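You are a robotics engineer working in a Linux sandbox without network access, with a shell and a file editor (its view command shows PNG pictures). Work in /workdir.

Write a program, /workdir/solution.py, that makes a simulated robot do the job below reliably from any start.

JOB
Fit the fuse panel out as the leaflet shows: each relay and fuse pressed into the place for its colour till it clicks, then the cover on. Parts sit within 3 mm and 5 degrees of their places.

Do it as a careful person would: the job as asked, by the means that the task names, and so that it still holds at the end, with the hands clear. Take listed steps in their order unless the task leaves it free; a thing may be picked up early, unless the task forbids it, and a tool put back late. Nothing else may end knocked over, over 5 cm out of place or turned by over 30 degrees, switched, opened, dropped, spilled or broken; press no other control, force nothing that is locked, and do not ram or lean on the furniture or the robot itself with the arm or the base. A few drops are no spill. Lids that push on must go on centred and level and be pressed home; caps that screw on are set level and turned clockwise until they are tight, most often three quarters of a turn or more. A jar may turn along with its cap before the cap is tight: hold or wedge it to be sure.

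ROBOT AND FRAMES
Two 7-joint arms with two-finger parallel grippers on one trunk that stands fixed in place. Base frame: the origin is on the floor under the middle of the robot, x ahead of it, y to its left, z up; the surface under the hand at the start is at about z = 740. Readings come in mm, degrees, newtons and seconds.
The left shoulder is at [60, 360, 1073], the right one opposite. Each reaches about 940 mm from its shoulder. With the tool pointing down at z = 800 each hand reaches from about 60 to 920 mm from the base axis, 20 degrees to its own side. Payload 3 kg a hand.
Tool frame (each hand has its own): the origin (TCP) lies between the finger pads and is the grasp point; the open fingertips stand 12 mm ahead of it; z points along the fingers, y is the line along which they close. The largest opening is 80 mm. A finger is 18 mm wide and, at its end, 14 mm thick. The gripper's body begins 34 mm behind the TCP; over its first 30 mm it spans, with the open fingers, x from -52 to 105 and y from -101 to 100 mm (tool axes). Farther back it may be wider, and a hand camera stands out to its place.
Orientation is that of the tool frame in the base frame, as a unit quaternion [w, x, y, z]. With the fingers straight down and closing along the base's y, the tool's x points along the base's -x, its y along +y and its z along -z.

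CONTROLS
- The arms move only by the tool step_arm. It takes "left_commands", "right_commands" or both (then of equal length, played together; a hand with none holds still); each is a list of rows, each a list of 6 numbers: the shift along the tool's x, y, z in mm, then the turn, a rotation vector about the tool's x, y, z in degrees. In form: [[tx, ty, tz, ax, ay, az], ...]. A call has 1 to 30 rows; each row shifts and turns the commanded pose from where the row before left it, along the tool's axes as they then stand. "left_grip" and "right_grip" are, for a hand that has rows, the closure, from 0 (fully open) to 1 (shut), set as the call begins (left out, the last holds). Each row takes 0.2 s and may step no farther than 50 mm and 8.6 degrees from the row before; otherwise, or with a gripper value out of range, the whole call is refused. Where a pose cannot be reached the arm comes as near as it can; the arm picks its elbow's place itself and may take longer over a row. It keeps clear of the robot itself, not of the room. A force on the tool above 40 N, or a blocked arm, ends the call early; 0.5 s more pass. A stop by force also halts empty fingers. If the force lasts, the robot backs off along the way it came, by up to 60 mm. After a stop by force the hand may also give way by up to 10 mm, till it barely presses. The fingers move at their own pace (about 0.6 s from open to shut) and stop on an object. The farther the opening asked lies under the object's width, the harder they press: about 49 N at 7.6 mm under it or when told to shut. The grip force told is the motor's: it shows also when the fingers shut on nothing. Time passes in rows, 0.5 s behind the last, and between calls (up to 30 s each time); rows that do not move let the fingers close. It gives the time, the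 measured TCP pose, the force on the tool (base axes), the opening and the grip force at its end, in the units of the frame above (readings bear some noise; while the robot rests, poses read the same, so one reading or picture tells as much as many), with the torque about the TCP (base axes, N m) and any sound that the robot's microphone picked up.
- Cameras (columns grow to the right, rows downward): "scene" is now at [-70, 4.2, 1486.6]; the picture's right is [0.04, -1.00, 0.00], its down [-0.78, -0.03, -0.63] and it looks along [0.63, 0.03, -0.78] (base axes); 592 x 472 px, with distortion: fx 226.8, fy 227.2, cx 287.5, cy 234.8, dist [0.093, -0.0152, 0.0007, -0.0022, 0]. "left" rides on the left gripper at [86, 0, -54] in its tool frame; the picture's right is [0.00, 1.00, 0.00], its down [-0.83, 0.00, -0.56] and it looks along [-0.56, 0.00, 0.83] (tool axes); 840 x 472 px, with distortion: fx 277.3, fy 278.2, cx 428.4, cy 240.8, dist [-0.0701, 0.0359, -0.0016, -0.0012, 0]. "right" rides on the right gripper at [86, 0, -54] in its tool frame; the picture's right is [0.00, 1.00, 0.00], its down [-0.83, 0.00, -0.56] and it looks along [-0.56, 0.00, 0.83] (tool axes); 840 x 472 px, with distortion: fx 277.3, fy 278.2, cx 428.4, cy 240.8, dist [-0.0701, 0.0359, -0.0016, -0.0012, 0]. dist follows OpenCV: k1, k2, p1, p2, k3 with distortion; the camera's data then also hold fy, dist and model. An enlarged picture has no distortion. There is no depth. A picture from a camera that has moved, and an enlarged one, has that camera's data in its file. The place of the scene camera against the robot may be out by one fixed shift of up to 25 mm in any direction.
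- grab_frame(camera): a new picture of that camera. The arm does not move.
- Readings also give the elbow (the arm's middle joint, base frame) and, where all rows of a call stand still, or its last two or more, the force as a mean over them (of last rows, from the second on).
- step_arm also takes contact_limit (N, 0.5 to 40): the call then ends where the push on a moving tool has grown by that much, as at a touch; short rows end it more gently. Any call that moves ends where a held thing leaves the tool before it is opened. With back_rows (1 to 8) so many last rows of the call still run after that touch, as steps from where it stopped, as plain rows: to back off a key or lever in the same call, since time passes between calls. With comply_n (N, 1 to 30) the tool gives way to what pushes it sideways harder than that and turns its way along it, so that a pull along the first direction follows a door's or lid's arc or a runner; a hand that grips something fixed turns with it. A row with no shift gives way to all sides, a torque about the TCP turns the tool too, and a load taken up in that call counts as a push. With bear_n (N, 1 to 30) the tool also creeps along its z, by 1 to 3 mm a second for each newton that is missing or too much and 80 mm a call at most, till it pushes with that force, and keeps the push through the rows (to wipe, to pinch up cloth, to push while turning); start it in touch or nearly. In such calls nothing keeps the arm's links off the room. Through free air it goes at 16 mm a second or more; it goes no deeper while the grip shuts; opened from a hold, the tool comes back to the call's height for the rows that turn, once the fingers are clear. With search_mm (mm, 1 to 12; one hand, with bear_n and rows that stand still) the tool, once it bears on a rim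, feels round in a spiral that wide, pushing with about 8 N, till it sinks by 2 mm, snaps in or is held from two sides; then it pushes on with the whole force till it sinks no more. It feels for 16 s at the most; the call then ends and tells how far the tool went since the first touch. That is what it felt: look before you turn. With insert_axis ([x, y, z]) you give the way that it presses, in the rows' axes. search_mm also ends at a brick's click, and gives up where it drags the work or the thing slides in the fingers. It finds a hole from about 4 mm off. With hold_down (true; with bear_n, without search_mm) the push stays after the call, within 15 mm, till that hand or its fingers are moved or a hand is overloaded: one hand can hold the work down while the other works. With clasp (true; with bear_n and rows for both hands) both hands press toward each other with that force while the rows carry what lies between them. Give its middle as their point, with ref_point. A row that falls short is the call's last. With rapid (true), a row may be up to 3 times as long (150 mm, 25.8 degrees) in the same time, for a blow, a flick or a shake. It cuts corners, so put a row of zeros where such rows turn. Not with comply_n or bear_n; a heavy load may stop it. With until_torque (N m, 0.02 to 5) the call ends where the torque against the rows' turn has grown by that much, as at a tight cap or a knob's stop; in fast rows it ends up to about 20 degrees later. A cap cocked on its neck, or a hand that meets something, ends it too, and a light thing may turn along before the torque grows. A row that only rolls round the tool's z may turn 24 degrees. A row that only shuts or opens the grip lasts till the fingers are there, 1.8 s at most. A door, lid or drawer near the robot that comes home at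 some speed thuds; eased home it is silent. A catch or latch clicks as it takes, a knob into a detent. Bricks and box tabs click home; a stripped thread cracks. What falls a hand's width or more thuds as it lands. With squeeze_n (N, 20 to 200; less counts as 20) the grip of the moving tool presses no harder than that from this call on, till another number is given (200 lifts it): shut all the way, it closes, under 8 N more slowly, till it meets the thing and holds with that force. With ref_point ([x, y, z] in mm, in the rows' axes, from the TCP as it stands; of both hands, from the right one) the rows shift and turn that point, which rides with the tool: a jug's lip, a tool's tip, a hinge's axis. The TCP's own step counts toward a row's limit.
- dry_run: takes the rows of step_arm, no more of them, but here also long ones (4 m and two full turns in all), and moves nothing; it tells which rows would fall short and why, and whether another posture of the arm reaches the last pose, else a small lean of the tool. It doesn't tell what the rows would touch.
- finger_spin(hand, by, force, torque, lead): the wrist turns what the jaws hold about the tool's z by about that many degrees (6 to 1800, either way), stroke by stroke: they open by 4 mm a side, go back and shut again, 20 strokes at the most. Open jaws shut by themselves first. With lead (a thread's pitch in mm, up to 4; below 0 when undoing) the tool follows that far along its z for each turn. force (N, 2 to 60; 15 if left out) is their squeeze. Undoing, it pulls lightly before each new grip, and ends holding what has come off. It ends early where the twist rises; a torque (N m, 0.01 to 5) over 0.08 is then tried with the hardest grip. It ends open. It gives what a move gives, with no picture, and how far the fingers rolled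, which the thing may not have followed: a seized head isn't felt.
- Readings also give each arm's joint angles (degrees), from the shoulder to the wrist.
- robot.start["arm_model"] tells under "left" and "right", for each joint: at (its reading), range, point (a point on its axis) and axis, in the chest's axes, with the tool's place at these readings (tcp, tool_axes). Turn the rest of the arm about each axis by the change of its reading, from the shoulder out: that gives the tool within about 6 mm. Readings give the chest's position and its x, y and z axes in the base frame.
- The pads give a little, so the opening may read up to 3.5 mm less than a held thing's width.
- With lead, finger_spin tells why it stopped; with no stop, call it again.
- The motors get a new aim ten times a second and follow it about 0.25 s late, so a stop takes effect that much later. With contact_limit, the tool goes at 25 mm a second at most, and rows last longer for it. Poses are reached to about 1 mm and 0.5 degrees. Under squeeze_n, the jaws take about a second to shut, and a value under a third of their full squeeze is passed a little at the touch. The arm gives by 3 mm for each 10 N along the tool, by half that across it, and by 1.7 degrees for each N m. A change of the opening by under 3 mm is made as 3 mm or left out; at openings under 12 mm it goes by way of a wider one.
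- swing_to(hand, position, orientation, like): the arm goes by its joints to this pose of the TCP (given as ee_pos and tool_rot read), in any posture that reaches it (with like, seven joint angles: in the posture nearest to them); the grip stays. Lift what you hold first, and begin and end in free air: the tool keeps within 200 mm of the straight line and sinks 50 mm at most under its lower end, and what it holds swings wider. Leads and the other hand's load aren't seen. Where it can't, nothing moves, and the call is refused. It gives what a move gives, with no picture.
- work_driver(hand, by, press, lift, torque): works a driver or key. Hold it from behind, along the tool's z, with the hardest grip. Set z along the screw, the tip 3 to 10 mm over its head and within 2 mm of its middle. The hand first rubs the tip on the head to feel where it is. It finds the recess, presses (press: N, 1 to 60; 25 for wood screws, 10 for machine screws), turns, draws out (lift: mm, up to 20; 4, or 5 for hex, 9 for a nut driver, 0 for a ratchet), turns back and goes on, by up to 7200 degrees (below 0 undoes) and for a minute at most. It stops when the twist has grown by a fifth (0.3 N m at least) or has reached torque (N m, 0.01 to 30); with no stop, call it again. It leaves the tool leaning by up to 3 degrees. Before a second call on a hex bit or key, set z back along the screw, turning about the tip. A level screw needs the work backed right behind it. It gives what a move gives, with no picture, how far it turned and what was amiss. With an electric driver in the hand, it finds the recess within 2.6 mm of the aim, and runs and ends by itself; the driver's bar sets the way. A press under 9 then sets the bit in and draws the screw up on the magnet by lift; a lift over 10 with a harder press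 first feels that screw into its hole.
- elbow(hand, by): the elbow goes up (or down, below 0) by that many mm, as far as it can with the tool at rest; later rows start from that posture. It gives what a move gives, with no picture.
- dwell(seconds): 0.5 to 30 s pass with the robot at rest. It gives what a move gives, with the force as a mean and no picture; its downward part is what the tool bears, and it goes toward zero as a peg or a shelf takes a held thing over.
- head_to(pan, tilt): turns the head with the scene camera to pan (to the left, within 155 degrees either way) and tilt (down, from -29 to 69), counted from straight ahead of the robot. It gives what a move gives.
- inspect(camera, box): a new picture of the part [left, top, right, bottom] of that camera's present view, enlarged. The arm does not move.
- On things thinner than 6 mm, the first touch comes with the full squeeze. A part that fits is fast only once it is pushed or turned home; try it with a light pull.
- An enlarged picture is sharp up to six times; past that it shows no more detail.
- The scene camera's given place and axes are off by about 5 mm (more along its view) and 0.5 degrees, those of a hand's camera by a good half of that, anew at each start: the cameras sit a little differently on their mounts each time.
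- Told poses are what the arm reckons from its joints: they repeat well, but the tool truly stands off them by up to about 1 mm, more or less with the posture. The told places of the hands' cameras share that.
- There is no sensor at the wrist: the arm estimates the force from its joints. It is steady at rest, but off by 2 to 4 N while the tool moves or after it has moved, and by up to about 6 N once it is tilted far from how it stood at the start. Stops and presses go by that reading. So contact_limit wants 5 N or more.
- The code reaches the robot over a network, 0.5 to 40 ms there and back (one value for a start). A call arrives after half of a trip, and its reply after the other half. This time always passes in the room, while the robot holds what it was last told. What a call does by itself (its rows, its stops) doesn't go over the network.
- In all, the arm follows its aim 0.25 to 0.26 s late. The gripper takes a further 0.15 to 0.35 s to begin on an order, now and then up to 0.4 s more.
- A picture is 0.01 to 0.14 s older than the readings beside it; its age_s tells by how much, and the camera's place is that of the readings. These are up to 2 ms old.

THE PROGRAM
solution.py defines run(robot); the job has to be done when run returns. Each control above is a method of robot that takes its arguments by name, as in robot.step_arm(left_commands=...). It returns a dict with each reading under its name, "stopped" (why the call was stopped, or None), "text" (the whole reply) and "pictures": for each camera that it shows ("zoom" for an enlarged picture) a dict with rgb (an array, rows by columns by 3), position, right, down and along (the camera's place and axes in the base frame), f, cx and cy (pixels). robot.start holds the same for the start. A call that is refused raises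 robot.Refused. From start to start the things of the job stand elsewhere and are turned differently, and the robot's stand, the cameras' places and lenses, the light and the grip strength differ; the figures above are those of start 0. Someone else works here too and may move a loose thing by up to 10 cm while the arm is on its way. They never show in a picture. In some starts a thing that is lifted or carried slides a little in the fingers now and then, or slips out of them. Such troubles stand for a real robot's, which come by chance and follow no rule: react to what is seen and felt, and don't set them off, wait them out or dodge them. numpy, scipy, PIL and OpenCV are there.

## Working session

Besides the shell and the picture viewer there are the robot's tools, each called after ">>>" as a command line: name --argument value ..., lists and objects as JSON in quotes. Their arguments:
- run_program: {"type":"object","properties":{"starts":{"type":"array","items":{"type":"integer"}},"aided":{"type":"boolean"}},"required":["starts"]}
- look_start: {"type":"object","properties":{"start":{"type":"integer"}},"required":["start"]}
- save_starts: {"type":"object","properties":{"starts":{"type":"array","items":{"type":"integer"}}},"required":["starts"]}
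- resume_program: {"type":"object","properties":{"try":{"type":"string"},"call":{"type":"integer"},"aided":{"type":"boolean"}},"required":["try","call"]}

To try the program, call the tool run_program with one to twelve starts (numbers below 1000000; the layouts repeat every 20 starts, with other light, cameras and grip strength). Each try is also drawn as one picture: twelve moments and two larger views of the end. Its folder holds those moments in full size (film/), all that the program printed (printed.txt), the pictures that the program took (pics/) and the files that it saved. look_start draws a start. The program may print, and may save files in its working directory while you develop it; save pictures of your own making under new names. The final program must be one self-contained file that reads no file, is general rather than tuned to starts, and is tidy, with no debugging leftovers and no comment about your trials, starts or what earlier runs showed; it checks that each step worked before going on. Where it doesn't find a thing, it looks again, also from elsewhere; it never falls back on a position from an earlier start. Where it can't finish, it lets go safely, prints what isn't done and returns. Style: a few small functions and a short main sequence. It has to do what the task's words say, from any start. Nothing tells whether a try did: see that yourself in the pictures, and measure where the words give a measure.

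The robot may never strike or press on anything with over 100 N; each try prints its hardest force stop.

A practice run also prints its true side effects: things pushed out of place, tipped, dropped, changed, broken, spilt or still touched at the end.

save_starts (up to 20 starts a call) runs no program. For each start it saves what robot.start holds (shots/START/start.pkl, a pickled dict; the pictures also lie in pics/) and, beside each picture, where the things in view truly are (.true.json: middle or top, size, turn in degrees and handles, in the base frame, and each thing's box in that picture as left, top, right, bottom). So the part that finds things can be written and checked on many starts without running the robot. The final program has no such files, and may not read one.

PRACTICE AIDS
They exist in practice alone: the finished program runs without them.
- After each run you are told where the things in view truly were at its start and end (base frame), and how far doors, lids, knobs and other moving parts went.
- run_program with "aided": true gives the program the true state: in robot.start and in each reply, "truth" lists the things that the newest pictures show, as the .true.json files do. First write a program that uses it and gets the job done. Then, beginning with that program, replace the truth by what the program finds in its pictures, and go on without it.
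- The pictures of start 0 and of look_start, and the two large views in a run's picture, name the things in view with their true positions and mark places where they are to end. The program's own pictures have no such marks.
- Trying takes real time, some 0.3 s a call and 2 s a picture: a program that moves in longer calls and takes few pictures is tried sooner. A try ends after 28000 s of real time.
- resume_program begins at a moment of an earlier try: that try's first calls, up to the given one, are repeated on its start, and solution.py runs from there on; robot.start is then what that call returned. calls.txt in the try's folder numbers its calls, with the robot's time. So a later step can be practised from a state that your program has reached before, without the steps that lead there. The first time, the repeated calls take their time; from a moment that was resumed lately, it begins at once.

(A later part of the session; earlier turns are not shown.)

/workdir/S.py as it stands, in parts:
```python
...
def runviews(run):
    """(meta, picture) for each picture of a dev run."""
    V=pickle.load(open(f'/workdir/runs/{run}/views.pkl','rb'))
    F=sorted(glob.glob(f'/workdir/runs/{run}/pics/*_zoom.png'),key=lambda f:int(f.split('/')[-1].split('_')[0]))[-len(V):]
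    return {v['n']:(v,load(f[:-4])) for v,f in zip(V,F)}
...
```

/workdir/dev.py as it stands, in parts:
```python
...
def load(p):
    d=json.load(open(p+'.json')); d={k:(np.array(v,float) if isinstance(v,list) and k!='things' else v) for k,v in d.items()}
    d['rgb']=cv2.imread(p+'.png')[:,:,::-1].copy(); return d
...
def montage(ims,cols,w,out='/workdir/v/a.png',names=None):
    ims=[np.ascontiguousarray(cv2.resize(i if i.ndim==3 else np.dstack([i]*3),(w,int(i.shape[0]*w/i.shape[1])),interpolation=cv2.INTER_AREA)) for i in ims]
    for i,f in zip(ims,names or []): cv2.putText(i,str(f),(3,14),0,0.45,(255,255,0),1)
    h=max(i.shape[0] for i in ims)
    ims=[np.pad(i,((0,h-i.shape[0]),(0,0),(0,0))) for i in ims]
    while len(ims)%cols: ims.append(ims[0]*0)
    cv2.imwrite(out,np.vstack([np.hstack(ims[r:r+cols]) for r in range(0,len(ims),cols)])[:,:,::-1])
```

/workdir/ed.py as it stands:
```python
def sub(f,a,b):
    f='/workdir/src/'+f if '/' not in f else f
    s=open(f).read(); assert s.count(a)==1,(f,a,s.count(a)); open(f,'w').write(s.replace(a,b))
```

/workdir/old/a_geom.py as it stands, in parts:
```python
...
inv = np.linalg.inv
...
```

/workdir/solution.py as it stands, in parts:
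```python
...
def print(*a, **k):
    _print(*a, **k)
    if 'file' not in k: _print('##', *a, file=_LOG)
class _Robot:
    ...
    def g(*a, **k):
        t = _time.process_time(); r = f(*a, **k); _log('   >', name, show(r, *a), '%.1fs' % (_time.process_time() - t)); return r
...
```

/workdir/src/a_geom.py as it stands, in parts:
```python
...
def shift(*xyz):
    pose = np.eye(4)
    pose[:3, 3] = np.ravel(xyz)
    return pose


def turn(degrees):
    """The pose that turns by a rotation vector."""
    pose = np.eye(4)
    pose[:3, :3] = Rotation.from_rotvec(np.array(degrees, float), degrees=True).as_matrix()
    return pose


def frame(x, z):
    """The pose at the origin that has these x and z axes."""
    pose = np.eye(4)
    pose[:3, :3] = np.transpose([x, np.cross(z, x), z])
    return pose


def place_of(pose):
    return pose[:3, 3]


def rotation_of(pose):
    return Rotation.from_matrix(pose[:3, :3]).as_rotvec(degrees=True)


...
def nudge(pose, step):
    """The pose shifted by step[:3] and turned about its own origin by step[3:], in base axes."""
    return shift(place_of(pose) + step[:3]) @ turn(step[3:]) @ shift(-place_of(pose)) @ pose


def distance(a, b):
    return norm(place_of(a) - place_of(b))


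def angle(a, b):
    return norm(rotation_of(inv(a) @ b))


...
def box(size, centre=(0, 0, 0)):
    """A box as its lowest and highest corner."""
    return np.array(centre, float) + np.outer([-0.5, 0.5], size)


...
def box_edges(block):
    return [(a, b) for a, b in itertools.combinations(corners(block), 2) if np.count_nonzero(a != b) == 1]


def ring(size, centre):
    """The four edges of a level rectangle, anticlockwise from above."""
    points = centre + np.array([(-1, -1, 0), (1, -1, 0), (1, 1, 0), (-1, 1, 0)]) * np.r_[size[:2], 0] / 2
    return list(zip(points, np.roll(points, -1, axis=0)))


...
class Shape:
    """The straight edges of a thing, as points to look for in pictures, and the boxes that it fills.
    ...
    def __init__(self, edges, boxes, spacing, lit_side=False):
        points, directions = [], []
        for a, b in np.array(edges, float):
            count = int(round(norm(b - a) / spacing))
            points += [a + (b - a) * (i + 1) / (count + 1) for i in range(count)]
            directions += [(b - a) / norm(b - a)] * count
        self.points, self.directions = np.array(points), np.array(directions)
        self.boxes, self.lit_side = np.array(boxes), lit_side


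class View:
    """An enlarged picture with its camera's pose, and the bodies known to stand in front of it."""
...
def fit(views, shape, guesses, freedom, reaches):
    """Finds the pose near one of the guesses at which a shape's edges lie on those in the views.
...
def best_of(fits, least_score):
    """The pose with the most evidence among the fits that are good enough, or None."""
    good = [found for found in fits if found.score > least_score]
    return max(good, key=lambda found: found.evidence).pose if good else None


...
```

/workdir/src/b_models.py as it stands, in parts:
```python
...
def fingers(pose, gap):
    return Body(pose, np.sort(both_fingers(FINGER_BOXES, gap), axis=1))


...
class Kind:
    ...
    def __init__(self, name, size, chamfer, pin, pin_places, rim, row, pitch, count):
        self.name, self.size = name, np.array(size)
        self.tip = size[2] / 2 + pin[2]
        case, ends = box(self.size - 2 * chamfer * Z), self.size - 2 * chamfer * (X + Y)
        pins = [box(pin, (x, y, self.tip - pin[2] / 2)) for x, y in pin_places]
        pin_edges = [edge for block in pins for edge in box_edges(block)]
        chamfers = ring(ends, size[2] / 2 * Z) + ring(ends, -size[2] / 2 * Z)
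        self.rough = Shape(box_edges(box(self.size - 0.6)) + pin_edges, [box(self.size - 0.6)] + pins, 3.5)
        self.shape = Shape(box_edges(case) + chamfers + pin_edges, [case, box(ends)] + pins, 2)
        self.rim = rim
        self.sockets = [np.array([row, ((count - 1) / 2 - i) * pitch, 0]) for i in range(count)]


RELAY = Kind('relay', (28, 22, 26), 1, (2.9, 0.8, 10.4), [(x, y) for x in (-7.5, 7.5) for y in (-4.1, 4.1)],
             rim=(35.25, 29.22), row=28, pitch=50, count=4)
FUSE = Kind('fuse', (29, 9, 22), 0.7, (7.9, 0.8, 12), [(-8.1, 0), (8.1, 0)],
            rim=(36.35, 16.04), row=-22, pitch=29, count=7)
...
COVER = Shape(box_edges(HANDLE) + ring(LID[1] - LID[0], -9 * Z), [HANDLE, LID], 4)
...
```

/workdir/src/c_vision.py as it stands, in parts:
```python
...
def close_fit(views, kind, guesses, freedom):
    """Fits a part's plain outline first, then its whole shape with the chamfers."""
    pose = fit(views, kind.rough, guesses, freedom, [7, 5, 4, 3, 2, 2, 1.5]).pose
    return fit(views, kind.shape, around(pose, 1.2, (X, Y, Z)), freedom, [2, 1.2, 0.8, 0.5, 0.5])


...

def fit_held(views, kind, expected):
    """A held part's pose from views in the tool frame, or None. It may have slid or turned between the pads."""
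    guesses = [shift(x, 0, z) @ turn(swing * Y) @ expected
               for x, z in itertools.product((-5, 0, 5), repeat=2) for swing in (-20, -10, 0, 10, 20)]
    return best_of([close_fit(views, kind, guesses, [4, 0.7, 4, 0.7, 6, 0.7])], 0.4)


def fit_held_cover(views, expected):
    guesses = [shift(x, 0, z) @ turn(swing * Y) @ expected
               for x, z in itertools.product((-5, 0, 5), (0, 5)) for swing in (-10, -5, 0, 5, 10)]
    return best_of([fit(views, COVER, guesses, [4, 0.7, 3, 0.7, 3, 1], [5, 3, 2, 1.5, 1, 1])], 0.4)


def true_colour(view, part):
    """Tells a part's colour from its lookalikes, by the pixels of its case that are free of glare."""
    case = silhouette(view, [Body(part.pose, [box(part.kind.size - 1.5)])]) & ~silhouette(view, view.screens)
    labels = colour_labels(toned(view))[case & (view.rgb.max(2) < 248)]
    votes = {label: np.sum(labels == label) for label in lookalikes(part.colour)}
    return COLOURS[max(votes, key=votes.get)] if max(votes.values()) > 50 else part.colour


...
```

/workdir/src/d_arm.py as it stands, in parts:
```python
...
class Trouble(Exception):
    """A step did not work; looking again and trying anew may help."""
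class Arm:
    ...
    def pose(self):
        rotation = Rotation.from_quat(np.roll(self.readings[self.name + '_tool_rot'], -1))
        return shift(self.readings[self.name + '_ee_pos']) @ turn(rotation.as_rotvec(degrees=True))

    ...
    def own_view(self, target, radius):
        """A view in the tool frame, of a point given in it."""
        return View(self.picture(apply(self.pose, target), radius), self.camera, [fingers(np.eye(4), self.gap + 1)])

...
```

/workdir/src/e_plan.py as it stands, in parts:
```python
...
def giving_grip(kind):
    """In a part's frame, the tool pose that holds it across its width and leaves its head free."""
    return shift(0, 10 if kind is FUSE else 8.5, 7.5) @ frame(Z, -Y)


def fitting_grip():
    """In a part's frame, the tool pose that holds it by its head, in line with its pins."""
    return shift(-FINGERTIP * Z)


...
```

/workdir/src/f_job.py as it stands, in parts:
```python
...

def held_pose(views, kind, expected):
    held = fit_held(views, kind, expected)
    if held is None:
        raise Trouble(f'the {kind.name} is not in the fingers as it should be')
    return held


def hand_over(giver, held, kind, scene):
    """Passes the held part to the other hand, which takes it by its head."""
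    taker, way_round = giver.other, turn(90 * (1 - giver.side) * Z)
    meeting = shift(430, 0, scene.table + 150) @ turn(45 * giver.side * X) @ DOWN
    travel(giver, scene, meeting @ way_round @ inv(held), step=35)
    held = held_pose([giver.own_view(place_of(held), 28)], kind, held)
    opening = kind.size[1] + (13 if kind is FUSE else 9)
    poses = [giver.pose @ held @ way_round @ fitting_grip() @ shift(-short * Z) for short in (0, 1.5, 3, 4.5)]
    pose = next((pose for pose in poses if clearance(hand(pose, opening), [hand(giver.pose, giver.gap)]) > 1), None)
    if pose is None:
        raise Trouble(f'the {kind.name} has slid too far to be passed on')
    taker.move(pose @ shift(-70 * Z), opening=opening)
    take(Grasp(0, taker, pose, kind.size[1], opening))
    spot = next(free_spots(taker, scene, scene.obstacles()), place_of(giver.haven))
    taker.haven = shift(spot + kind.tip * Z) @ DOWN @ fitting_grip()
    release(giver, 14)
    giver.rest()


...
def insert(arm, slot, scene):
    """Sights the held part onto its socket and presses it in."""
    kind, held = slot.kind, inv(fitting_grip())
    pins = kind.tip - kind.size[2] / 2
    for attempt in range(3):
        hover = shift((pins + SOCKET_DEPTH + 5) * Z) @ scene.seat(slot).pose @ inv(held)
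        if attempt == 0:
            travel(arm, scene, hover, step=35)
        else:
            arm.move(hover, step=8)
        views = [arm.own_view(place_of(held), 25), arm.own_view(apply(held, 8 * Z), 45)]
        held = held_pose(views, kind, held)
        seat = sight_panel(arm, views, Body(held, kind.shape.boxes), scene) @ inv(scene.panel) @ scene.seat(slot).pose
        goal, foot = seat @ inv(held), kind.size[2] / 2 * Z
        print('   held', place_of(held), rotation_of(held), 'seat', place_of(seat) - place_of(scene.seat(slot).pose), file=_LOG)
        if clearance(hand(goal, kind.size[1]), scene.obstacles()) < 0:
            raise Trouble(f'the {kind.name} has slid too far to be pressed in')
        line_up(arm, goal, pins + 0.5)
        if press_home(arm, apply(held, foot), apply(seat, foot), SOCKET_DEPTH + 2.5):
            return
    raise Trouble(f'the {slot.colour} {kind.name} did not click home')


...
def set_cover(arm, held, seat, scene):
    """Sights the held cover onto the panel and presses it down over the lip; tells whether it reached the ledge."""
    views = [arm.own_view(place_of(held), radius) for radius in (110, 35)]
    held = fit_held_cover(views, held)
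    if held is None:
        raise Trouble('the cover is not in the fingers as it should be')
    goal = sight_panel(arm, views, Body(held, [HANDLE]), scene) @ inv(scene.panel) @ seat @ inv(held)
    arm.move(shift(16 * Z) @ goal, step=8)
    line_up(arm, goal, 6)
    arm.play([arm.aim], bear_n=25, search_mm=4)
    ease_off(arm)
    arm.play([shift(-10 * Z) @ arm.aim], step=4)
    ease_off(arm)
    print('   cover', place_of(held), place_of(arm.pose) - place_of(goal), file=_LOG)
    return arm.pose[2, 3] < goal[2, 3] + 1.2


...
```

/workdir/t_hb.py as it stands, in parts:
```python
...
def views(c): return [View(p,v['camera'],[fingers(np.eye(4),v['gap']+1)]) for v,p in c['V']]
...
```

```bash
cd /workdir && python - <<'E'
from ed import sub
sub('a_geom.py',"count = int(round(norm(b - a) / spacing))","count = int(round(norm((b - a) / spacing)))")
E
cat > t_hb2.py <<'E'
from t_hb import *
C=pickle.load(open('/tmp/held.pkl','rb'))
def shape_of(kind,sp):
    size=kind.size; ch=1 if kind is RELAY else .7
    case,ends=kind.shape.boxes[0],size-2*ch*(X+Y)
    pe=[e for b in kind.shape.boxes[2:] for e in box_edges(b)]
    return Shape(box_edges(case)+ring(ends,size[2]/2*Z)+ring(ends,-size[2]/2*Z)+pe,kind.shape.boxes,np.array(sp))
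SH={'f':shape_of(FUSE,(3,.6,3)),'r':shape_of(RELAY,(3,1.5,3))}
exp=inv(fitting_grip()); FR=[4,.7,4,.7,6,.7]
def optima(c):
    V=views(c)[:1]; sh=SH[c['kind']]; out=[]
    for x,z,sw in itertools.product((-3,0,3),(-3,0,3,6,9),(-16,-8,0,8,16)):
        f=fit(V,sh,[shift(x,0,z)@exp@turn(sw*Y)],FR,[3,2,1.2,.8,.5,.5])
        out.append(f)
    out.sort(key=lambda f:-f.score); D=[]
    for f in out:
        if all(distance(f.pose,g.pose)>.7 or angle(f.pose,g.pose)>2 for g in D): D.append(f)
    return D
if __name__=='__main__':
  for c in C[int(sys.argv[1])::2]:
    if not(abs(c['old'][4])>3 or abs(c['old'][2]-12)>3): continue
    D=optima(c)
    print(c['run'][4:],c['n'],c['kind'],'F' if c['first'] else ' ',' | '.join('%.2f %4.1f %4.1f %5.1f'%(f.score,*np.r_[place_of(f.pose),rotation_of(f.pose)][[0,2,4]]) for f in D[:3]))
E
(python t_hb2.py 0 > /tmp/o0 & python t_hb2.py 1 > /tmp/o1; wait); sort -k1,1 -k2,2n /tmp/o0 /tmp/o1
```

```text
start1 355 f F 0.79 -2.0 12.9  -0.6 | 0.70 -0.9 11.9   2.3 | 0.66 -3.0 13.7  -3.5
start1 411 f   0.74 -2.6  9.4 -15.0 | 0.68 -2.7  9.6 -17.9 | 0.66 -1.8  8.5  -9.7
start1 422 f   0.80 -2.5  9.3 -15.1 | 0.69 -2.0  8.8 -12.0 | 0.62  4.6 14.6  12.9
start2 97 r F 0.79  0.1 21.2   0.8 | 0.72  0.8 20.4   4.5 | 0.67 -0.1 21.6  -2.9
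start2 174 r F 0.84 -0.2 16.2  -0.7 | 0.72  0.5 15.5   2.9 | 0.65 -0.4 16.6  -4.4
start2 186 r   0.81 -0.6 15.8  -3.0 | 0.71 -0.0 15.2   0.6 | 0.65 -0.9 16.3  -6.9
start2 286 f F 0.78 -0.9 13.2  -1.5 | 0.73  0.4 11.8  -2.6 | 0.71  0.1 12.2   1.3
start2 298 f   0.66 -1.3 13.4  -1.8 | 0.62  0.2 11.8  -2.9 | 0.61 -2.0 13.9  -4.9
start2 378 f F 0.79 -0.7 12.7  -1.5 | 0.71  0.3 11.7   1.3 | 0.66 -1.4 13.3  -4.7
start2 389 f   0.75 -1.2 12.9  -1.7 | 0.71  0.9 10.7  -3.4 | 0.67  5.3  9.1   0.9
start2 449 f F 0.81 -1.6 13.3  -1.1 | 0.77 -0.4 12.1  -2.1 | 0.72 -0.5 12.3   1.7
start2 591 f F 0.82 -0.7 12.5  -0.9 | 0.74  0.5 11.5   2.0 | 0.69  3.4  8.2  -4.1
start2 603 f   0.82 -1.0 12.1  -3.6 | 0.72 -0.0 11.2  -0.8 | 0.69 -1.5 12.6  -6.7
start2 614 f   0.78 -0.9 12.0  -3.5 | 0.73  3.8  9.2  -1.5 | 0.71  2.4  8.5  -6.0
start2 666 f F 0.84 -1.1 13.7  -1.7 | 0.75  0.4 12.2  -2.9 | 0.74  1.3 11.2  -3.7
start2 714 f F 0.81 -1.2 13.6  -0.7 | 0.72 -0.1 12.6   2.1 | 0.67 -2.2 14.5  -3.6
start2 726 f   0.84 -1.2 13.5  -0.9 | 0.80  1.5 10.6  -3.1 | 0.74 -0.1 12.5   2.0
start2 776 f   0.77  0.0 15.0  -0.1 | 0.75  2.7 12.0  -2.3 | 0.75  1.6 13.3  -1.4
start3 225 f F 0.78 -0.8 12.6  -1.5 | 0.67  0.1 11.8   1.4 | 0.65 -1.2 13.1  -4.5
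start3 237 f   0.47 -1.5 13.2  -4.7 | 0.46 -1.0 12.7  -1.6 | 0.45  7.2  8.9 -14.4
start3 249 f   0.70 -0.4 12.0  -2.3 | 0.70 -1.0 12.7  -1.9 | 0.68 -1.7 13.5  -1.3
start3 416 f F 0.80 -0.6 13.1  -0.8 | 0.71  0.3 12.2   2.1 | 0.68  2.0 10.1  -2.9
start3 428 f   0.77 -0.7 13.0  -1.8 | 0.76  2.1  9.8  -3.9 | 0.70  0.1 12.1   1.1
start3 514 f F 0.81 -0.4 13.3  -1.3 | 0.74  0.4 12.4   1.6 | 0.67 -1.0 13.8  -4.3
start3 526 f   0.79 -0.6 12.7  -4.1 | 0.73 -0.1 12.2  -1.1 | 0.71  3.0 10.4  -2.3
start3 613 f F 0.80 -0.8 13.2  -1.0 | 0.72  0.1 12.4   1.8 | 0.67 -1.4 13.8  -4.1
start4 417 f F 0.76 -1.7 12.6  -0.8 | 0.73 -0.7 11.6  -1.6 | 0.69 -0.7 11.7   2.0
start4 473 f   0.75 -1.8 11.7  -4.2 | 0.70  1.8  7.9  -7.1 | 0.66 -1.0 11.0  -1.4
start4 511 f F 0.76 -2.3 14.3  -0.9 | 0.73  0.3 11.3  -3.2 | 0.71 -1.4 13.4   2.0
start4 568 f   0.76 -2.2 12.3  -6.8 | 0.66 -0.9 11.1  -0.5 | 0.65 -2.8 13.0  -9.7
start4 696 f F 0.77 -1.5 13.2  -1.1 | 0.69 -0.6 12.3   1.7 | 0.62 -2.4 14.0  -4.1
start4 749 f   0.74 -2.3  9.5 -17.0 | 0.61  0.6 16.6   7.0 | 0.61  1.8 15.1   5.7
start4 760 f   0.77 -2.9  9.7 -18.1 | 0.63 -2.6  9.2 -12.7 | 0.61  5.3 16.2  15.2
start4 1191 f   0.75  0.5 13.9  -0.8 | 0.64 -0.2 14.6  -3.9 | 0.61 -2.3 17.0   1.4
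start4 1227 f   0.60 -0.4 13.9  -3.4 | 0.57 -0.5 10.2 -13.4 | 0.53  5.0 10.6  -1.0
start5 255 f F 0.80  0.1 12.6  -1.5 | 0.72  1.0 11.7   1.4 | 0.68 -0.4 13.0  -4.5
start5 268 f   0.56 -0.1 12.7  -1.7 | 0.52  0.7 11.9   1.1 | 0.50 -0.4 13.0  -4.8
start5 281 f   0.75  0.2 12.2  -2.0 | 0.74  0.7 11.7  -2.4 | 0.74 -0.3 12.8  -1.6
start5 371 f F 0.78  0.1 11.8  -1.2 | 0.70  1.0 11.0   1.7 | 0.66 -0.4 12.3  -4.3
start5 425 f F 0.65 -3.7 11.6 -14.6 | 0.55  1.8 16.3   8.8 | 0.55  0.5 18.0  10.3
start5 478 f F 0.65 -1.5  8.3 -14.0 | 0.56 -1.5  8.5 -16.9 | 0.56 -1.6 17.1   8.0
start5 563 f F 0.75 -1.5 12.0  -0.8 | 0.66 -0.3 11.0   2.1 | 0.62 -2.5 12.9  -3.7
start5 597 f   0.60 -2.1 12.0  -1.5 | 0.57 -3.0 12.9  -4.3 | 0.54 -1.0 11.1   1.2
start5 613 f   0.58 -2.1 11.3  -1.4 | 0.57 -1.8 11.5   4.9 | 0.56 -1.9 11.0  -5.1
```

```bash
cd /workdir && python - <<'E'
from ed import sub
sub('b_models.py',"""        self.shape = Shape(box_edges(case) + chamfers + pin_edges, [case, box(ends)] + pins, 2)
""","""        self.shape = Shape(box_edges(case) + chamfers + pin_edges, [case, box(ends)] + pins, 2)
        self.end_on = Shape(box_edges(case) + chamfers + pin_edges, self.shape.boxes, np.array([3, size[1] / 15, 3]))
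""")
sub('c_vision.py','''def fit_held(views, kind, expected):
    """A held part's pose from views in the tool frame, or None. It may have slid or turned between the pads."""
    guesses = [shift(x, 0, z) @ turn(swing * Y) @ expected
               for x, z in itertools.product((-5, 0, 5), repeat=2) for swing in (-20, -10, 0, 10, 20)]
    return best_of([close_fit(views, kind, guesses, [4, 0.7, 4, 0.7, 6, 0.7])], 0.4)
''','''def fit_held(views, shape, expected):
    """The best fit of a held thing to views in the tool frame. It may have slid or swung between the pads."""
    guesses = [nudge(expected, np.array([x, 0, z, 0, swing, 0]))
               for x, z, swing in itertools.product(range(-6, 7, 3), range(-3, 10, 3), range(-16, 17, 8))]
    return max((fit(views, shape, [guess], [4, 0.7, 4, 0.7, 6, 0.7], [3, 2, 1.2, 0.8, 0.5, 0.5]) for guess in guesses),
               key=lambda found: found.score)
''')
E
cat > t_hb3.py <<'E'
from S import *
import sys,re
for f in sorted(glob.glob('/workdir/runs/023*/log.txt'))[int(sys.argv[1])::2]:
    run=f.split('/')[-2]; R=runviews(run); L=open(f).read().split('\n')
    for i,l in enumerate(L):
        m=re.match(r'(\d+) inspect',l)
        if not m: continue
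        v,p=R[int(m[1])]
        if abs(v['tool'][2,2]+.707)>.2 or abs(v['tool'][0,3]-430)>20 or v['gap']>30 or abs(v['tool'][1,3])>30: continue
        old=[float(x) for x in re.findall(r'-?\d+\.\d*',L[i+1])]
        kind=FUSE if v['gap']>27.5 else RELAY
        view=View(p,v['camera'],[fingers(np.eye(4),v['gap']+1)]); exp=inv(giving_grip(kind)); t=time.time()
        g=fit_held([view],kind.shape,exp)
        print(run[4:],m[1],kind.name,v['gap'],'old',old[:4],'new %.2f'%g.score,place_of(g.pose),rotation_of(g.pose@inv(exp))[1].round(1),'%.1fs'%(time.time()-t))
E
(python t_hb3.py 0 > /tmp/o0 & python t_hb3.py 1 > /tmp/o1; wait); sort -k1,1 -k2,2n /tmp/o0 /tmp/o1
```

```text
start1 34 relay 27.2 old [0.78, -7.13, 0.0, 9.87] new 0.78 [-7.05  0.02  9.81] 0.3 1.0s
start1 74 relay 27.2 old [0.69, -7.43, 0.05, 9.13] new 0.69 [-7.42  0.04  9.12] 0.2 1.1s
start1 111 relay 27.2 old [0.68, -8.23, 0.02, 8.64] new 0.68 [-8.2   0.02  8.63] -0.0 1.0s
start1 148 relay 27.2 old [0.7, -7.61, 0.06, 9.33] new 0.70 [-7.59  0.05  9.33] 0.1 1.0s
start1 195 fuse 27.9 old [0.62, -7.41, -0.11, 11.88] new 0.62 [-7.51 -0.11 11.94] 0.8 0.8s
start1 234 fuse 27.9 old [0.59, -6.55, 0.09, 9.41] new 0.60 [-6.6   0.1   9.44] 1.3 0.9s
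start1 271 fuse 28.2 old [0.59, -7.03, -0.28, 9.6] new 0.59 [-7.15 -0.1   9.66] 0.7 0.8s
start1 308 fuse 27.9 old [0.61, -7.01, -0.12, 11.34] new 0.61 [-6.94 -0.12 11.29] 0.8 0.8s
start1 346 fuse 27.9 old [0.61, -7.22, -0.15, 9.88] new 0.60 [-7.66 -0.06 10.15] 0.8 0.8s
start1 463 fuse 27.9 old [0.62, -6.9, -0.09, 11.53] new 0.62 [-6.81 -0.09 11.48] 0.9 0.8s
start1 502 fuse 27.9 old [0.63, -7.54, -0.19, 11.15] new 0.63 [-7.54 -0.12 11.14] 0.8 0.9s
start2 35 relay 27.4 old [0.77, -6.7, 0.01, 10.6] new 0.77 [-6.65  0.01 10.58] 2.1 1.1s
start2 86 relay 27.4 old [0.71, -6.56, 0.01, 9.1] new 0.71 [-6.52  0.02  9.08] -0.4 1.1s
start2 127 relay 27.4 old [0.72, -7.08, 0.02, 9.2] new 0.72 [-7.05  0.02  9.18] 0.3 1.1s
start2 165 relay 27.4 old [0.71, -7.86, 0.02, 9.44] new 0.71 [-7.83  0.04  9.42] 0.1 1.1s
start2 276 fuse 28.1 old [0.6, -6.46, -0.18, 10.64] new 0.60 [-6.7  -0.16 10.8 ] 1.0 0.9s
start2 328 fuse 28.1 old [0.6, -6.74, -0.01, 11.12] new 0.61 [-9.17 -0.34 12.67] 0.1 0.9s
start2 368 fuse 28.1 old [0.61, -7.21, -0.21, 10.57] new 0.62 [-7.39 -0.22 10.69] 0.6 0.9s
start2 440 fuse 28.1 old [0.62, -8.22, -0.19, 10.31] new 0.62 [-8.05 -0.17 10.2 ] 0.9 0.9s
start2 540 fuse 28.1 old [0.62, -6.75, -0.16, 10.95] new 0.61 [-6.55 -0.2  10.81] 1.0 0.9s
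start2 581 fuse 28.1 old [0.66, -7.38, -0.21, 10.72] new 0.66 [-7.42 -0.21 10.74] 0.6 0.9s
start2 657 fuse 28.1 old [0.62, -6.74, -0.08, 10.96] new 0.62 [-5.28 -0.11 10.02] 1.4 0.9s
start2 704 fuse 28.1 old [0.61, -7.23, -0.25, 10.68] new 0.62 [-7.48 -0.25 10.83] 0.8 0.8s
start3 51 relay 27.2 old [0.76, -6.59, 0.01, 9.45] new 0.76 [-6.56 -0.01  9.43] 0.2 1.1s
start3 91 relay 27.2 old [0.71, -6.54, -0.04, 9.38] new 0.71 [-6.49 -0.    9.35] 3.5 1.1s
start3 130 relay 27.2 old [0.71, -7.19, -0.01, 9.07] new 0.71 [-7.21 -0.    9.09] 0.4 1.1s
start3 168 relay 27.2 old [0.72, -6.39, -0.02, 8.53] new 0.72 [-6.35 -0.02  8.51] 0.5 1.0s
start3 216 fuse 27.8 old [0.63, -7.12, -0.07, 10.07] new 0.63 [-7.34 -0.05 10.2 ] 0.8 0.8s
start3 328 fuse 27.8 old [0.61, -7.38, -0.1, 10.78] new 0.63 [-7.79 -0.12 11.05] 1.1 0.8s
start3 367 fuse 27.8 old [0.63, -7.47, -0.04, 10.65] new 0.63 [-7.46 -0.04 10.65] 0.9 0.8s
start3 406 fuse 27.8 old [0.66, -7.68, -0.0, 11.2] new 0.67 [-7.77 -0.01 11.25] 0.7 0.8s
start3 466 fuse 27.8 old [0.64, -6.78, -0.16, 11.05] new 0.64 [-7.06 -0.05 11.22] 0.7 0.8s
start3 504 fuse 27.8 old [0.61, -7.84, 0.02, 10.84] new 0.62 [-8.28  0.01 11.1 ] 0.6 0.8s
start3 602 fuse 27.8 old [0.65, -7.2, -0.05, 11.65] new 0.65 [-7.25 -0.05 11.68] 0.9 0.8s
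start4 37 relay 27.1 old [0.76, -7.38, 0.05, 9.41] new 0.76 [-7.35  0.04  9.4 ] -0.0 1.1s
start4 78 relay 27.1 old [0.66, -8.89, -0.03, 8.76] new 0.66 [-8.78  0.03  8.69] -0.0 1.1s
start4 118 relay 27.1 old [0.66, -7.34, 0.04, 8.22] new 0.66 [-7.38  0.04  8.24] 0.3 1.1s
start4 155 relay 27.1 old [0.65, -7.25, 0.02, 9.75] new 0.65 [-7.23  0.04  9.73] -0.1 1.1s
start4 228 fuse 27.8 old [0.57, -8.36, -0.03, 11.55] new 0.58 [-8.26 -0.06 11.5 ] 0.9 0.9s
start4 275 fuse 27.8 old [0.58, -6.9, -0.09, 11.03] new 0.58 [-6.95 -0.09 11.06] 1.2 0.9s
start4 319 fuse 27.8 old [0.58, -7.6, 0.12, 11.13] new 0.58 [-7.91 -0.03 11.31] 1.0 0.9s
start4 357 fuse 28.1 old [0.58, -6.92, -0.12, 9.11] new 0.58 [-6.79 -0.13  9.02] 0.8 0.8s
start4 408 fuse 27.8 old [0.6, -8.49, -0.09, 11.16] new 0.60 [-8.58 -0.09 11.22] 0.7 0.8s
start4 501 fuse 27.8 old [0.61, -8.6, -0.11, 12.12] new 0.61 [-8.81 -0.14 12.26] 1.1 0.8s
start4 608 fuse 27.8 old [0.6, -7.66, -0.26, 11.47] new 0.60 [-7.72 -0.09 11.51] 1.0 0.9s
start4 650 fuse 27.8 old [0.59, -8.69, -0.27, 11.97] new 0.60 [-8.82 -0.22 12.05] 0.8 0.9s
start4 686 fuse 27.8 old [0.62, -8.6, -0.16, 12.07] new 0.62 [-8.83 -0.16 12.22] 0.8 0.9s
start4 1179 fuse 27.8 old [0.55, -7.23, 0.03, 10.88] new 0.56 [-6.59  0.16  9.81] -1.9 0.8s
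start5 41 relay 27.4 old [0.77, -7.61, 0.03, 8.86] new 0.77 [-7.59  0.01  8.85] 0.3 1.1s
start5 91 relay 27.4 old [0.7, -6.92, 0.04, 7.66] new 0.70 [-6.93  0.04  7.66] 0.1 1.0s
start5 142 relay 27.4 old [0.72, -7.82, 0.03, 8.26] new 0.72 [-7.8   0.03  8.24] -0.2 1.0s
start5 195 relay 27.4 old [0.7, -6.73, -0.01, 9.55] new 0.70 [-6.7   0.03  9.53] 0.3 1.0s
start5 245 fuse 28.0 old [0.63, -6.7, -0.15, 10.89] new 0.60 [-6.46 -0.11 10.74] 1.0 0.8s
start5 359 fuse 28.0 old [0.6, -7.8, -0.11, 10.61] new 0.60 [-7.78 -0.08 10.59] 0.8 0.9s
start5 554 fuse 28.0 old [0.58, -5.9, 0.2, 9.85] new 0.61 [-8.64 -0.34 11.72] 0.1 0.9s
```

```bash
cd /workdir && python - <<'E'
from ed import sub
sub('c_vision.py','''    """The best fit of a held thing to views in the tool frame. It may have slid or swung between the pads."""
''','''    """A held thing's pose from views in the tool frame, or None. It may have slid or swung between the pads."""
''')
sub('c_vision.py','''    return max((fit(views, shape, [guess], [4, 0.7, 4, 0.7, 6, 0.7], [3, 2, 1.2, 0.8, 0.5, 0.5]) for guess in guesses),
               key=lambda found: found.score)
''','''    fits = [fit(views, shape, [guess], [4, 0.7, 4, 0.7, 6, 0.7], [3, 2, 1.2, 0.8, 0.5, 0.5]) for guess in guesses]
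    best = max(fits, key=lambda found: found.score - distance(found.pose, expected) / 100 - angle(found.pose, expected) / 500)
    return best.pose if best.score > 0.42 else None
''')
s=open('src/c_vision.py').read(); a=s.index('def fit_held_cover'); b=s.index('def true_colour'); open('src/c_vision.py','w').write(s[:a]+s[b:])
sub('f_job.py','''def held_pose(views, kind, expected):
    held = fit_held(views, kind, expected)
    if held is None:
        raise Trouble(f'the {kind.name} is not in the fingers as it should be')
''','''def held_pose(views, shape, expected):
    held = fit_held(views, shape, expected)
    if held is None:
        raise Trouble('what was taken up is not in the fingers as it should be')
''')
sub('f_job.py',"held_pose([giver.own_view(place_of(held), 28)], kind, held)","held_pose([giver.own_view(place_of(held), 28)], kind.shape, held)")
sub('f_job.py',"held = held_pose(views, kind, held)","held = held_pose(views[:1], kind.end_on, held)")
sub('f_job.py','''    held = fit_held_cover(views, held)
    if held is None:
        raise Trouble('the cover is not in the fingers as it should be')
''','''    held = held_pose(views, COVER, held)
''')
E
cat > t_cov2.py <<'E'
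from S import *
for run in ('021_start0','022_start0','023_start1'):
    R=runviews(run); ks=[k for k in R if 13<R[k][0]['gap']<15][-2:]
    V=[View(R[n][1],R[n][0]['camera'],[fingers(np.eye(4),R[n][0]['gap']+1)]) for n in ks]
    base=shift(0,0,4.2)@frame(X,-Z)
    for off in (np.eye(4),shift(4,0,-3)@turn(4*Y),shift(-3,0,-6)@turn(-11*Y)):
        t=time.time(); f=fit_held(V,COVER,off@base); print(run,place_of(f),rotation_of(f@inv(base)),round(fit(V,COVER,[f],[1]*6,[.5]).score,2),round(time.time()-t,1))
E
python t_cov2.py; grep -n "find_parts" runs/023_start[356]/log.txt | awk -F: '{c[$1]++; if(c[$1]<4 || c[$1]==7) print}' | cut -c1-420
```

```text
021_start0 [-1.56  0.09  4.45] [ 0.34  0.16 -0.04] 0.62 1.3
021_start0 [-1.51  0.03  4.45] [ 0.28  0.16 -0.05] 0.62 1.3
021_start0 [-1.54  0.03  4.45] [ 0.28  0.16 -0.05] 0.62 1.3
022_start0 [-0.94  0.    4.34] [ 0.25  0.14 -0.18] 0.65 1.3
022_start0 [ 9.11 -0.06  4.33] [ 0.22  0.16 -0.19] 0.64 1.3
022_start0 [-0.95  0.    4.34] [ 0.25  0.14 -0.18] 0.65 1.3
023_start1 [-0.36 -0.    5.34] [ 0.33  0.07 -0.03] 0.66 1.3
023_start1 [10.55 -0.01  5.32] [ 0.33  0.05 -0.04] 0.67 1.3
023_start1 [-0.37 -0.    5.34] [ 0.33  0.07 -0.03] 0.66 1.2
runs/023_start3/log.txt:39:   > find_parts orange[760.  32. 745.] yellow[423. 303. 745.] teal[ 464. -305.  751.] yellow[734. 223. 745.] purple[ 803. -227.  751.] blue[629. 499. 745.] red[743. 374. 745.] green[795. 195. 745.] white[ 423. -417.  751.] green[591. 138. 745.] purple[ 716. -158.  751.] 2.0s
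runs/023_start3/log.txt:484:   > find_parts red[744. 373. 745.] orange[760.  31. 745.] yellow[735. 222. 745.] blue[630. 498. 745.] green[ 464. -113.  745.] yellow[424. 303. 745.] green[593. 139. 745.] 1.4s
runs/023_start3/log.txt:1077:   > find_parts green[592. 137. 745.] 0.6s
runs/023_start3/log.txt:1442:   > find_parts green[592. 137. 745.] 0.6s
runs/023_start5/log.txt:39:   > find_parts green[575. 385. 745.] yellow[723. 294. 745.] orange[736. 239. 745.] purple[ 718. -316.  751.] yellow[490. 132. 744.] red[884. 290. 745.] purple[798.   6. 751.] blue[776. 133. 744.] white[ 544. -181.  751.] green[646. 139. 744.] teal[509.  -6. 751.] 2.9s
runs/023_start5/log.txt:531:   > find_parts blue[776. 134. 745.] yellow[489. 133. 744.] green[ 441. -167.  744.] red[884. 291. 745.] orange[736. 240. 745.] yellow[723. 294. 745.] green[646. 139. 744.] 1.8s
runs/023_start5/log.txt:877:   > find_parts red[884. 290. 745.] yellow[723. 294. 745.] green[ 452. -112.  744.] orange[737. 239. 745.] blue[776. 133. 745.] yellow[490. 132. 744.] green[646. 138. 745.] 1.2s
runs/023_start5/log.txt:1382:   > find_parts red[883. 290. 744.] yellow[722. 294. 745.] orange[736. 239. 745.] blue[775. 133. 745.] green[646. 138. 745.] yellow[489. 132. 744.] green[406. 133. 751.] 2.0s
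runs/023_start6/log.txt:35:   > find_parts yellow[494. 261. 745.] yellow[725. 235. 745.] orange[556. 230. 744.] green[795. 315. 745.] red[775. 102. 744.] blue[607. 442. 744.] green[506.  70. 745.] purple[800.  -6. 752.] teal[ 618. -461.  751.] white[ 665. -143.  751.] purple[ 560. -339.  751.] 1.9s
runs/023_start6/log.txt:127:   > find_parts yellow[725. 235. 745.] blue[607. 442. 744.] red[775. 101. 745.] orange[556. 231. 744.] yellow[494. 262. 745.] green[795. 314. 745.] green[505.  71. 745.] purple[ 559. -337.  751.] teal[ 617. -460.  751.] purple[800.  -7. 751.] white[ 664. -146.  751.] 2.4s
runs/023_start6/log.txt:226:   > find_parts blue[606. 442. 745.] green[794. 315. 745.] purple[799.  -6. 752.] yellow[494. 262. 744.] green[506.  71. 744.] orange[556. 231. 745.] yellow[724. 235. 744.] purple[ 560. -338.  751.] red[775. 102. 745.] teal[ 619. -460.  751.] white[ 665. -142.  751.] 2.5s
runs/023_start6/log.txt:603:   > find_parts blue[606. 440. 744.] green[794. 315. 745.] yellow[494. 260. 744.] purple[799.  -7. 752.] orange[556. 229. 745.] green[506.  68. 745.] yellow[725. 235. 744.] purple[ 561. -338.  751.] red[775. 102. 745.] teal[ 619. -460.  751.] white[ 666. -141.  751.] 2.8s
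```

```bash
cd /workdir && sed -n 35,75p runs/023_start6/log.txt | cut -c1-190
```

```text
   > find_parts yellow[494. 261. 745.] yellow[725. 235. 745.] orange[556. 230. 744.] green[795. 315. 745.] red[775. 102. 744.] blue[607. 442. 744.] green[506.  70. 745.] purple[800.  -6. 752
   > choose_grasp ('right', np.float64(7.1), np.float64(28.0), np.float64(40.0), array([ 664.58, -143.19,  762.67]), False) 0.4s
29 t53 step_ right=16 right_grip=0.5 -> [658.0, -169.9, 832.1] F [1.1, 0.3, -1.2] gap 40.0 q [10, 31, 6, 115, 36, 28, 86]  
30 inspect {'camera': 'right', 'box': [308, 164, 560, 305]} 
   > best_of [(np.float64(0.53), 58), None] 0.0s
31 t54 step_ right=2 -> [599.1, -156.2, 852.0] F [-0.5, -0.3, -1.4] gap 40.0 q [11, 23, 9, 127, 40, 24, 86]  
32 inspect {'camera': 'right', 'box': [411, 166, 637, 293]} 
   > best_of [(np.float64(0.65), 183), (np.float64(0.27), 31), (np.float64(0.19), 20), (np.float64(0.34), 33), array([ 663.06, -142.99,  753.26])] 0.0s
   > choose_grasp ('right', np.float64(3.1), np.float64(28.0), np.float64(40.0), array([ 662.02, -148.9 ,  759.76]), False) 0.4s
33 t64 step_ right=26 right_grip=0.5 -> [664.3, -148.7, 835.1] F [0.0, -0.3, -1.2] gap 40.0 q [1, 37, 20, 105, -16, 43, -49]  
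34 inspect {'camera': 'right', 'box': [303, 167, 559, 310]} 
   > best_of [(np.float64(0.45), 33), None] 0.0s
35 t65 step_ right=2 -> [605.2, -136.6, 856.4] F [1.9, 0.2, -1.7] gap 40.0 q [0, 27, 22, 117, -14, 40, -46]  
36 inspect {'camera': 'right', 'box': [219, 158, 452, 289]} 
   > best_of [(np.float64(0.41), 80), (np.float64(0.24), 24), (np.float64(0.26), 32), (np.float64(0.38), 43), array([ 662.62, -144.02,  752.56])] 0.0s
   > choose_grasp ('right', np.float64(3.7), np.float64(28.0), np.float64(40.0), array([ 661.58, -149.94,  759.07]), False) 0.4s
37 t70 step_ right=5 right_grip=0.5 -> [663.9, -149.8, 834.3] F [-0.8, -2.1, -1.1] gap 40.0 q [1, 37, 20, 105, -15, 43, -49]  
38 inspect {'camera': 'right', 'box': [303, 167, 559, 311]} 
   > best_of [(np.float64(0.44), 31), None] 0.0s
39 t71 step_ right=2 -> [604.6, -137.8, 856.2] F [0.5, -0.3, -2.2] gap 40.0 q [0, 27, 22, 118, -14, 40, -47]  
40 inspect {'camera': 'right', 'box': [220, 158, 452, 288]} 
   > best_of [(np.float64(0.59), 122), (np.float64(0.33), 47), (np.float64(0.23), 26), (np.float64(0.4), 46), array([ 662.97, -143.38,  753.02])] 0.0s
   > choose_grasp ('right', np.float64(3.4), np.float64(28.0), np.float64(40.0), array([ 661.92, -149.29,  759.53]), False) 0.4s
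41 t77 step_ right=5 right_grip=0.5 -> [663.5, -148.8, 834.9] F [-0.3, -0.5, 0.7] gap 40.0 q [1, 37, 20, 105, -15, 43, -49]  
42 inspect {'camera': 'right', 'box': [302, 166, 558, 310]} 
   > best_of [(np.float64(0.45), 33), None] 0.0s
43 t78 step_ right=2 -> [604.9, -136.9, 855.9] F [0.2, -0.5, -1.0] gap 40.0 q [1, 27, 22, 117, -14, 40, -47]  
44 inspect {'camera': 'right', 'box': [219, 158, 452, 289]} 
   > best_of [(np.float64(0.42), 83), (np.float64(0.25), 26), (np.float64(0.25), 30), (np.float64(0.39), 44), array([ 662.65, -143.74,  752.76])] 0.0s
   > choose_grasp ('right', np.float64(3.5), np.float64(28.0), np.float64(40.0), array([ 661.6 , -149.65,  759.27]), False) 0.4s
45 t83 step_ right=5 right_grip=0.5 -> [663.4, -149.7, 834.1] F [0.6, -0.5, -1.0] gap 40.0 q [1, 37, 19, 105, -15, 43, -49]  
46 inspect {'camera': 'right', 'box': [302, 167, 558, 312]} 
   > best_of [(np.float64(0.47), 35), None] 0.0s
47 t84 step_ right=2 -> [603.9, -137.5, 855.8] F [1.9, -2.0, 0.2] gap 40.0 q [1, 27, 22, 118, -14, 40, -47]  
48 t85 step_ right=1 -> [606.9, -137.1, 857.1] F [0.5, -1.1, -1.2] gap 40.0 q [1, 28, 22, 116, -13, 41, -47]  
49 inspect {'camera': 'right', 'box': [221, 157, 454, 287]} 
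   > best_of [(np.float64(0.68), 167), (np.float64(0.29), 36), (np.float64(0.25), 30), (np.float64(0.39), 44), array([ 662.89, -143.25,  754.09])] 0.0s
   > choose_grasp ('right', np.float64(2.6), np.float64(28.0), np.float64(40.0), array([ 663.16, -143.31,  762.17]), False) 0.4s
50 t90 step_ right=5 right_grip=0.5 -> [663.8, -157.3, 836.4] F [0.7, -0.9, -0.5] gap 40.0 q [-6, 36, 24, 110, -5, 34, -60]  
51 inspect {'camera': 'right', 'box': [302, 153, 563, 299]} 
   > best_of [(np.float64(0.31), 22), None] 0.0s
```

```bash
cd /workdir && cat > show.py <<'E'
import sys,glob
from dev import *
run=glob.glob('/workdir/runs/'+sys.argv[1]+'*')[0]; ns=list(map(int,sys.argv[3:]))
V=pickle.load(open(run+'/views.pkl','rb'))
F=sorted(glob.glob(run+'/pics/*_zoom.png'),key=lambda f:int(f.split('/')[-1].split('_')[0]))[-len(V):]
M={v['n']:f for v,f in zip(V,F)}
w=int(sys.argv[2])
montage([cv2.imread(M[n])[:,:,::-1] for n in ns],min(len(ns),1280//w),w,names=ns)
E
python show.py 023_start6 426 30 32 49
```

```text
(no output)
```

View /workdir/v/a.png

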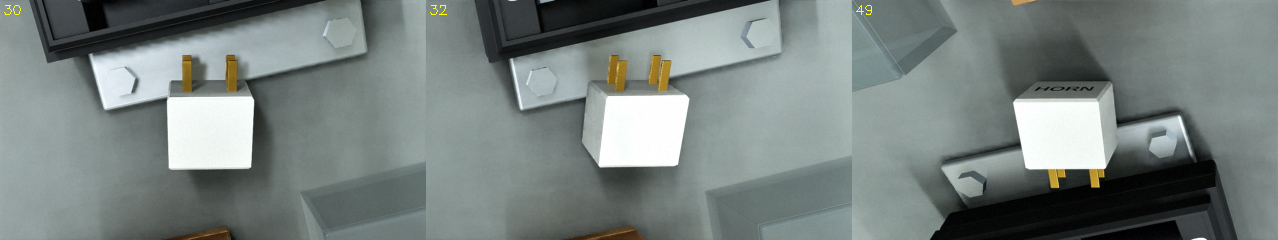

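```bash
cd /workdir && grep -n "find_parts\|^##" runs/023_start2/log.txt | cut -c1-200 | sed -n 8,22p; grep -n -B4 "fell short" runs/023_start4/log.txt | cut -c1-200
```

```text
949:## Setback: the yellow fuse did not click home.
977:   > find_parts orange[589. 163. 745.] yellow[443. -95. 745.] green[ 447. -135.  754.] 3.2s
1277:## Setback: the orange fuse did not click home.
1301:   > find_parts orange[441. -77. 751.] green[ 444. -151.  745.] 4.8s
1378:## Setback: no orange part could be taken up.
1398:   > find_parts orange[441. -62. 751.] green[ 443. -131.  745.] 3.1s
1469:## Setback: no orange part could be taken up.
1489:   > find_parts orange[438. -74. 754.] green[ 445. -147.  751.] 3.7s
1566:## Setback: no orange part could be taken up.
1585:   > find_parts orange[441. -83. 745.] green[ 447. -136.  754.] 3.7s
1661:## Setback: no orange part could be taken up.
1680:   > find_parts green[ 444. -150.  745.] orange[441. -76. 751.] 3.5s
1688:## Setback: the orange fuse is not where it was.
1708:   > find_parts orange[442. -57. 745.] green[ 444. -132.  751.] 2.0s
1780:## Setback: no orange part could be taken up.
355-235 t300 step_ left=13 -> [400.0, 470.6, 1010.5] F [0.2, 0.2, -0.9] gap 42.8 q [-15, -30, -3, 158, -2, 52, -16]  ['stops so far: 3, the hardest at 46 N']
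356-236 t302 step_ right=10 -> [588.9, 77.2, 889.4] F [0.3, -1.0, 1.0] gap 7.8 q [164, -82, -94, 91, -82, 82, 75]  ['stops so far: 3, the hardest at 46 N']
357-237 t303 step_ right=3 -> [590.2, 76.9, 881.6] F [-0.6, 0.2, 0.1] gap 7.8 q [164, -91, -88, 91, -90, 88, 75]  ['stops so far: 3, the hardest at 46 N']
358-238 t304 step_ right=2 -> [589.9, 77.1, 881.0] F [-0.5, 0.4, -0.2] gap 7.8 q [164, -88, -90, 91, -88, 86, 75]  ['stops so far: 3, the hardest at 46 N']
359:## Setback: the right arm fell short of its aim.
--
413-282 t379 step_ left=13 -> [399.8, 469.7, 1010.6] F [-0.3, -0.2, -0.5] gap 42.8 q [-31, -30, 13, 158, 8, 52, -24]  ['stops so far: 3, the hardest at 46 N']
414-283 t382 step_ right=10 -> [589.2, 77.6, 890.0] F [0.2, -0.8, 0.4] gap 7.9 q [164, -85, -92, 91, -84, 84, 75]  ['stops so far: 3, the hardest at 46 N']
415-284 t382 step_ right=3 -> [589.1, 77.8, 888.3] F [0.5, -0.2, 0.4] gap 7.9 q [164, -86, -91, 91, -85, 85, 75]  ['stops so far: 3, the hardest at 46 N']
416-285 t383 step_ right=3 -> [589.6, 78.0, 886.5] F [0.6, -0.1, 1.5] gap 7.9 q [164, -86, -91, 91, -85, 85, 75]  ['stops so far: 3, the hardest at 46 N']
417:## Setback: the right arm fell short of its aim.
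```

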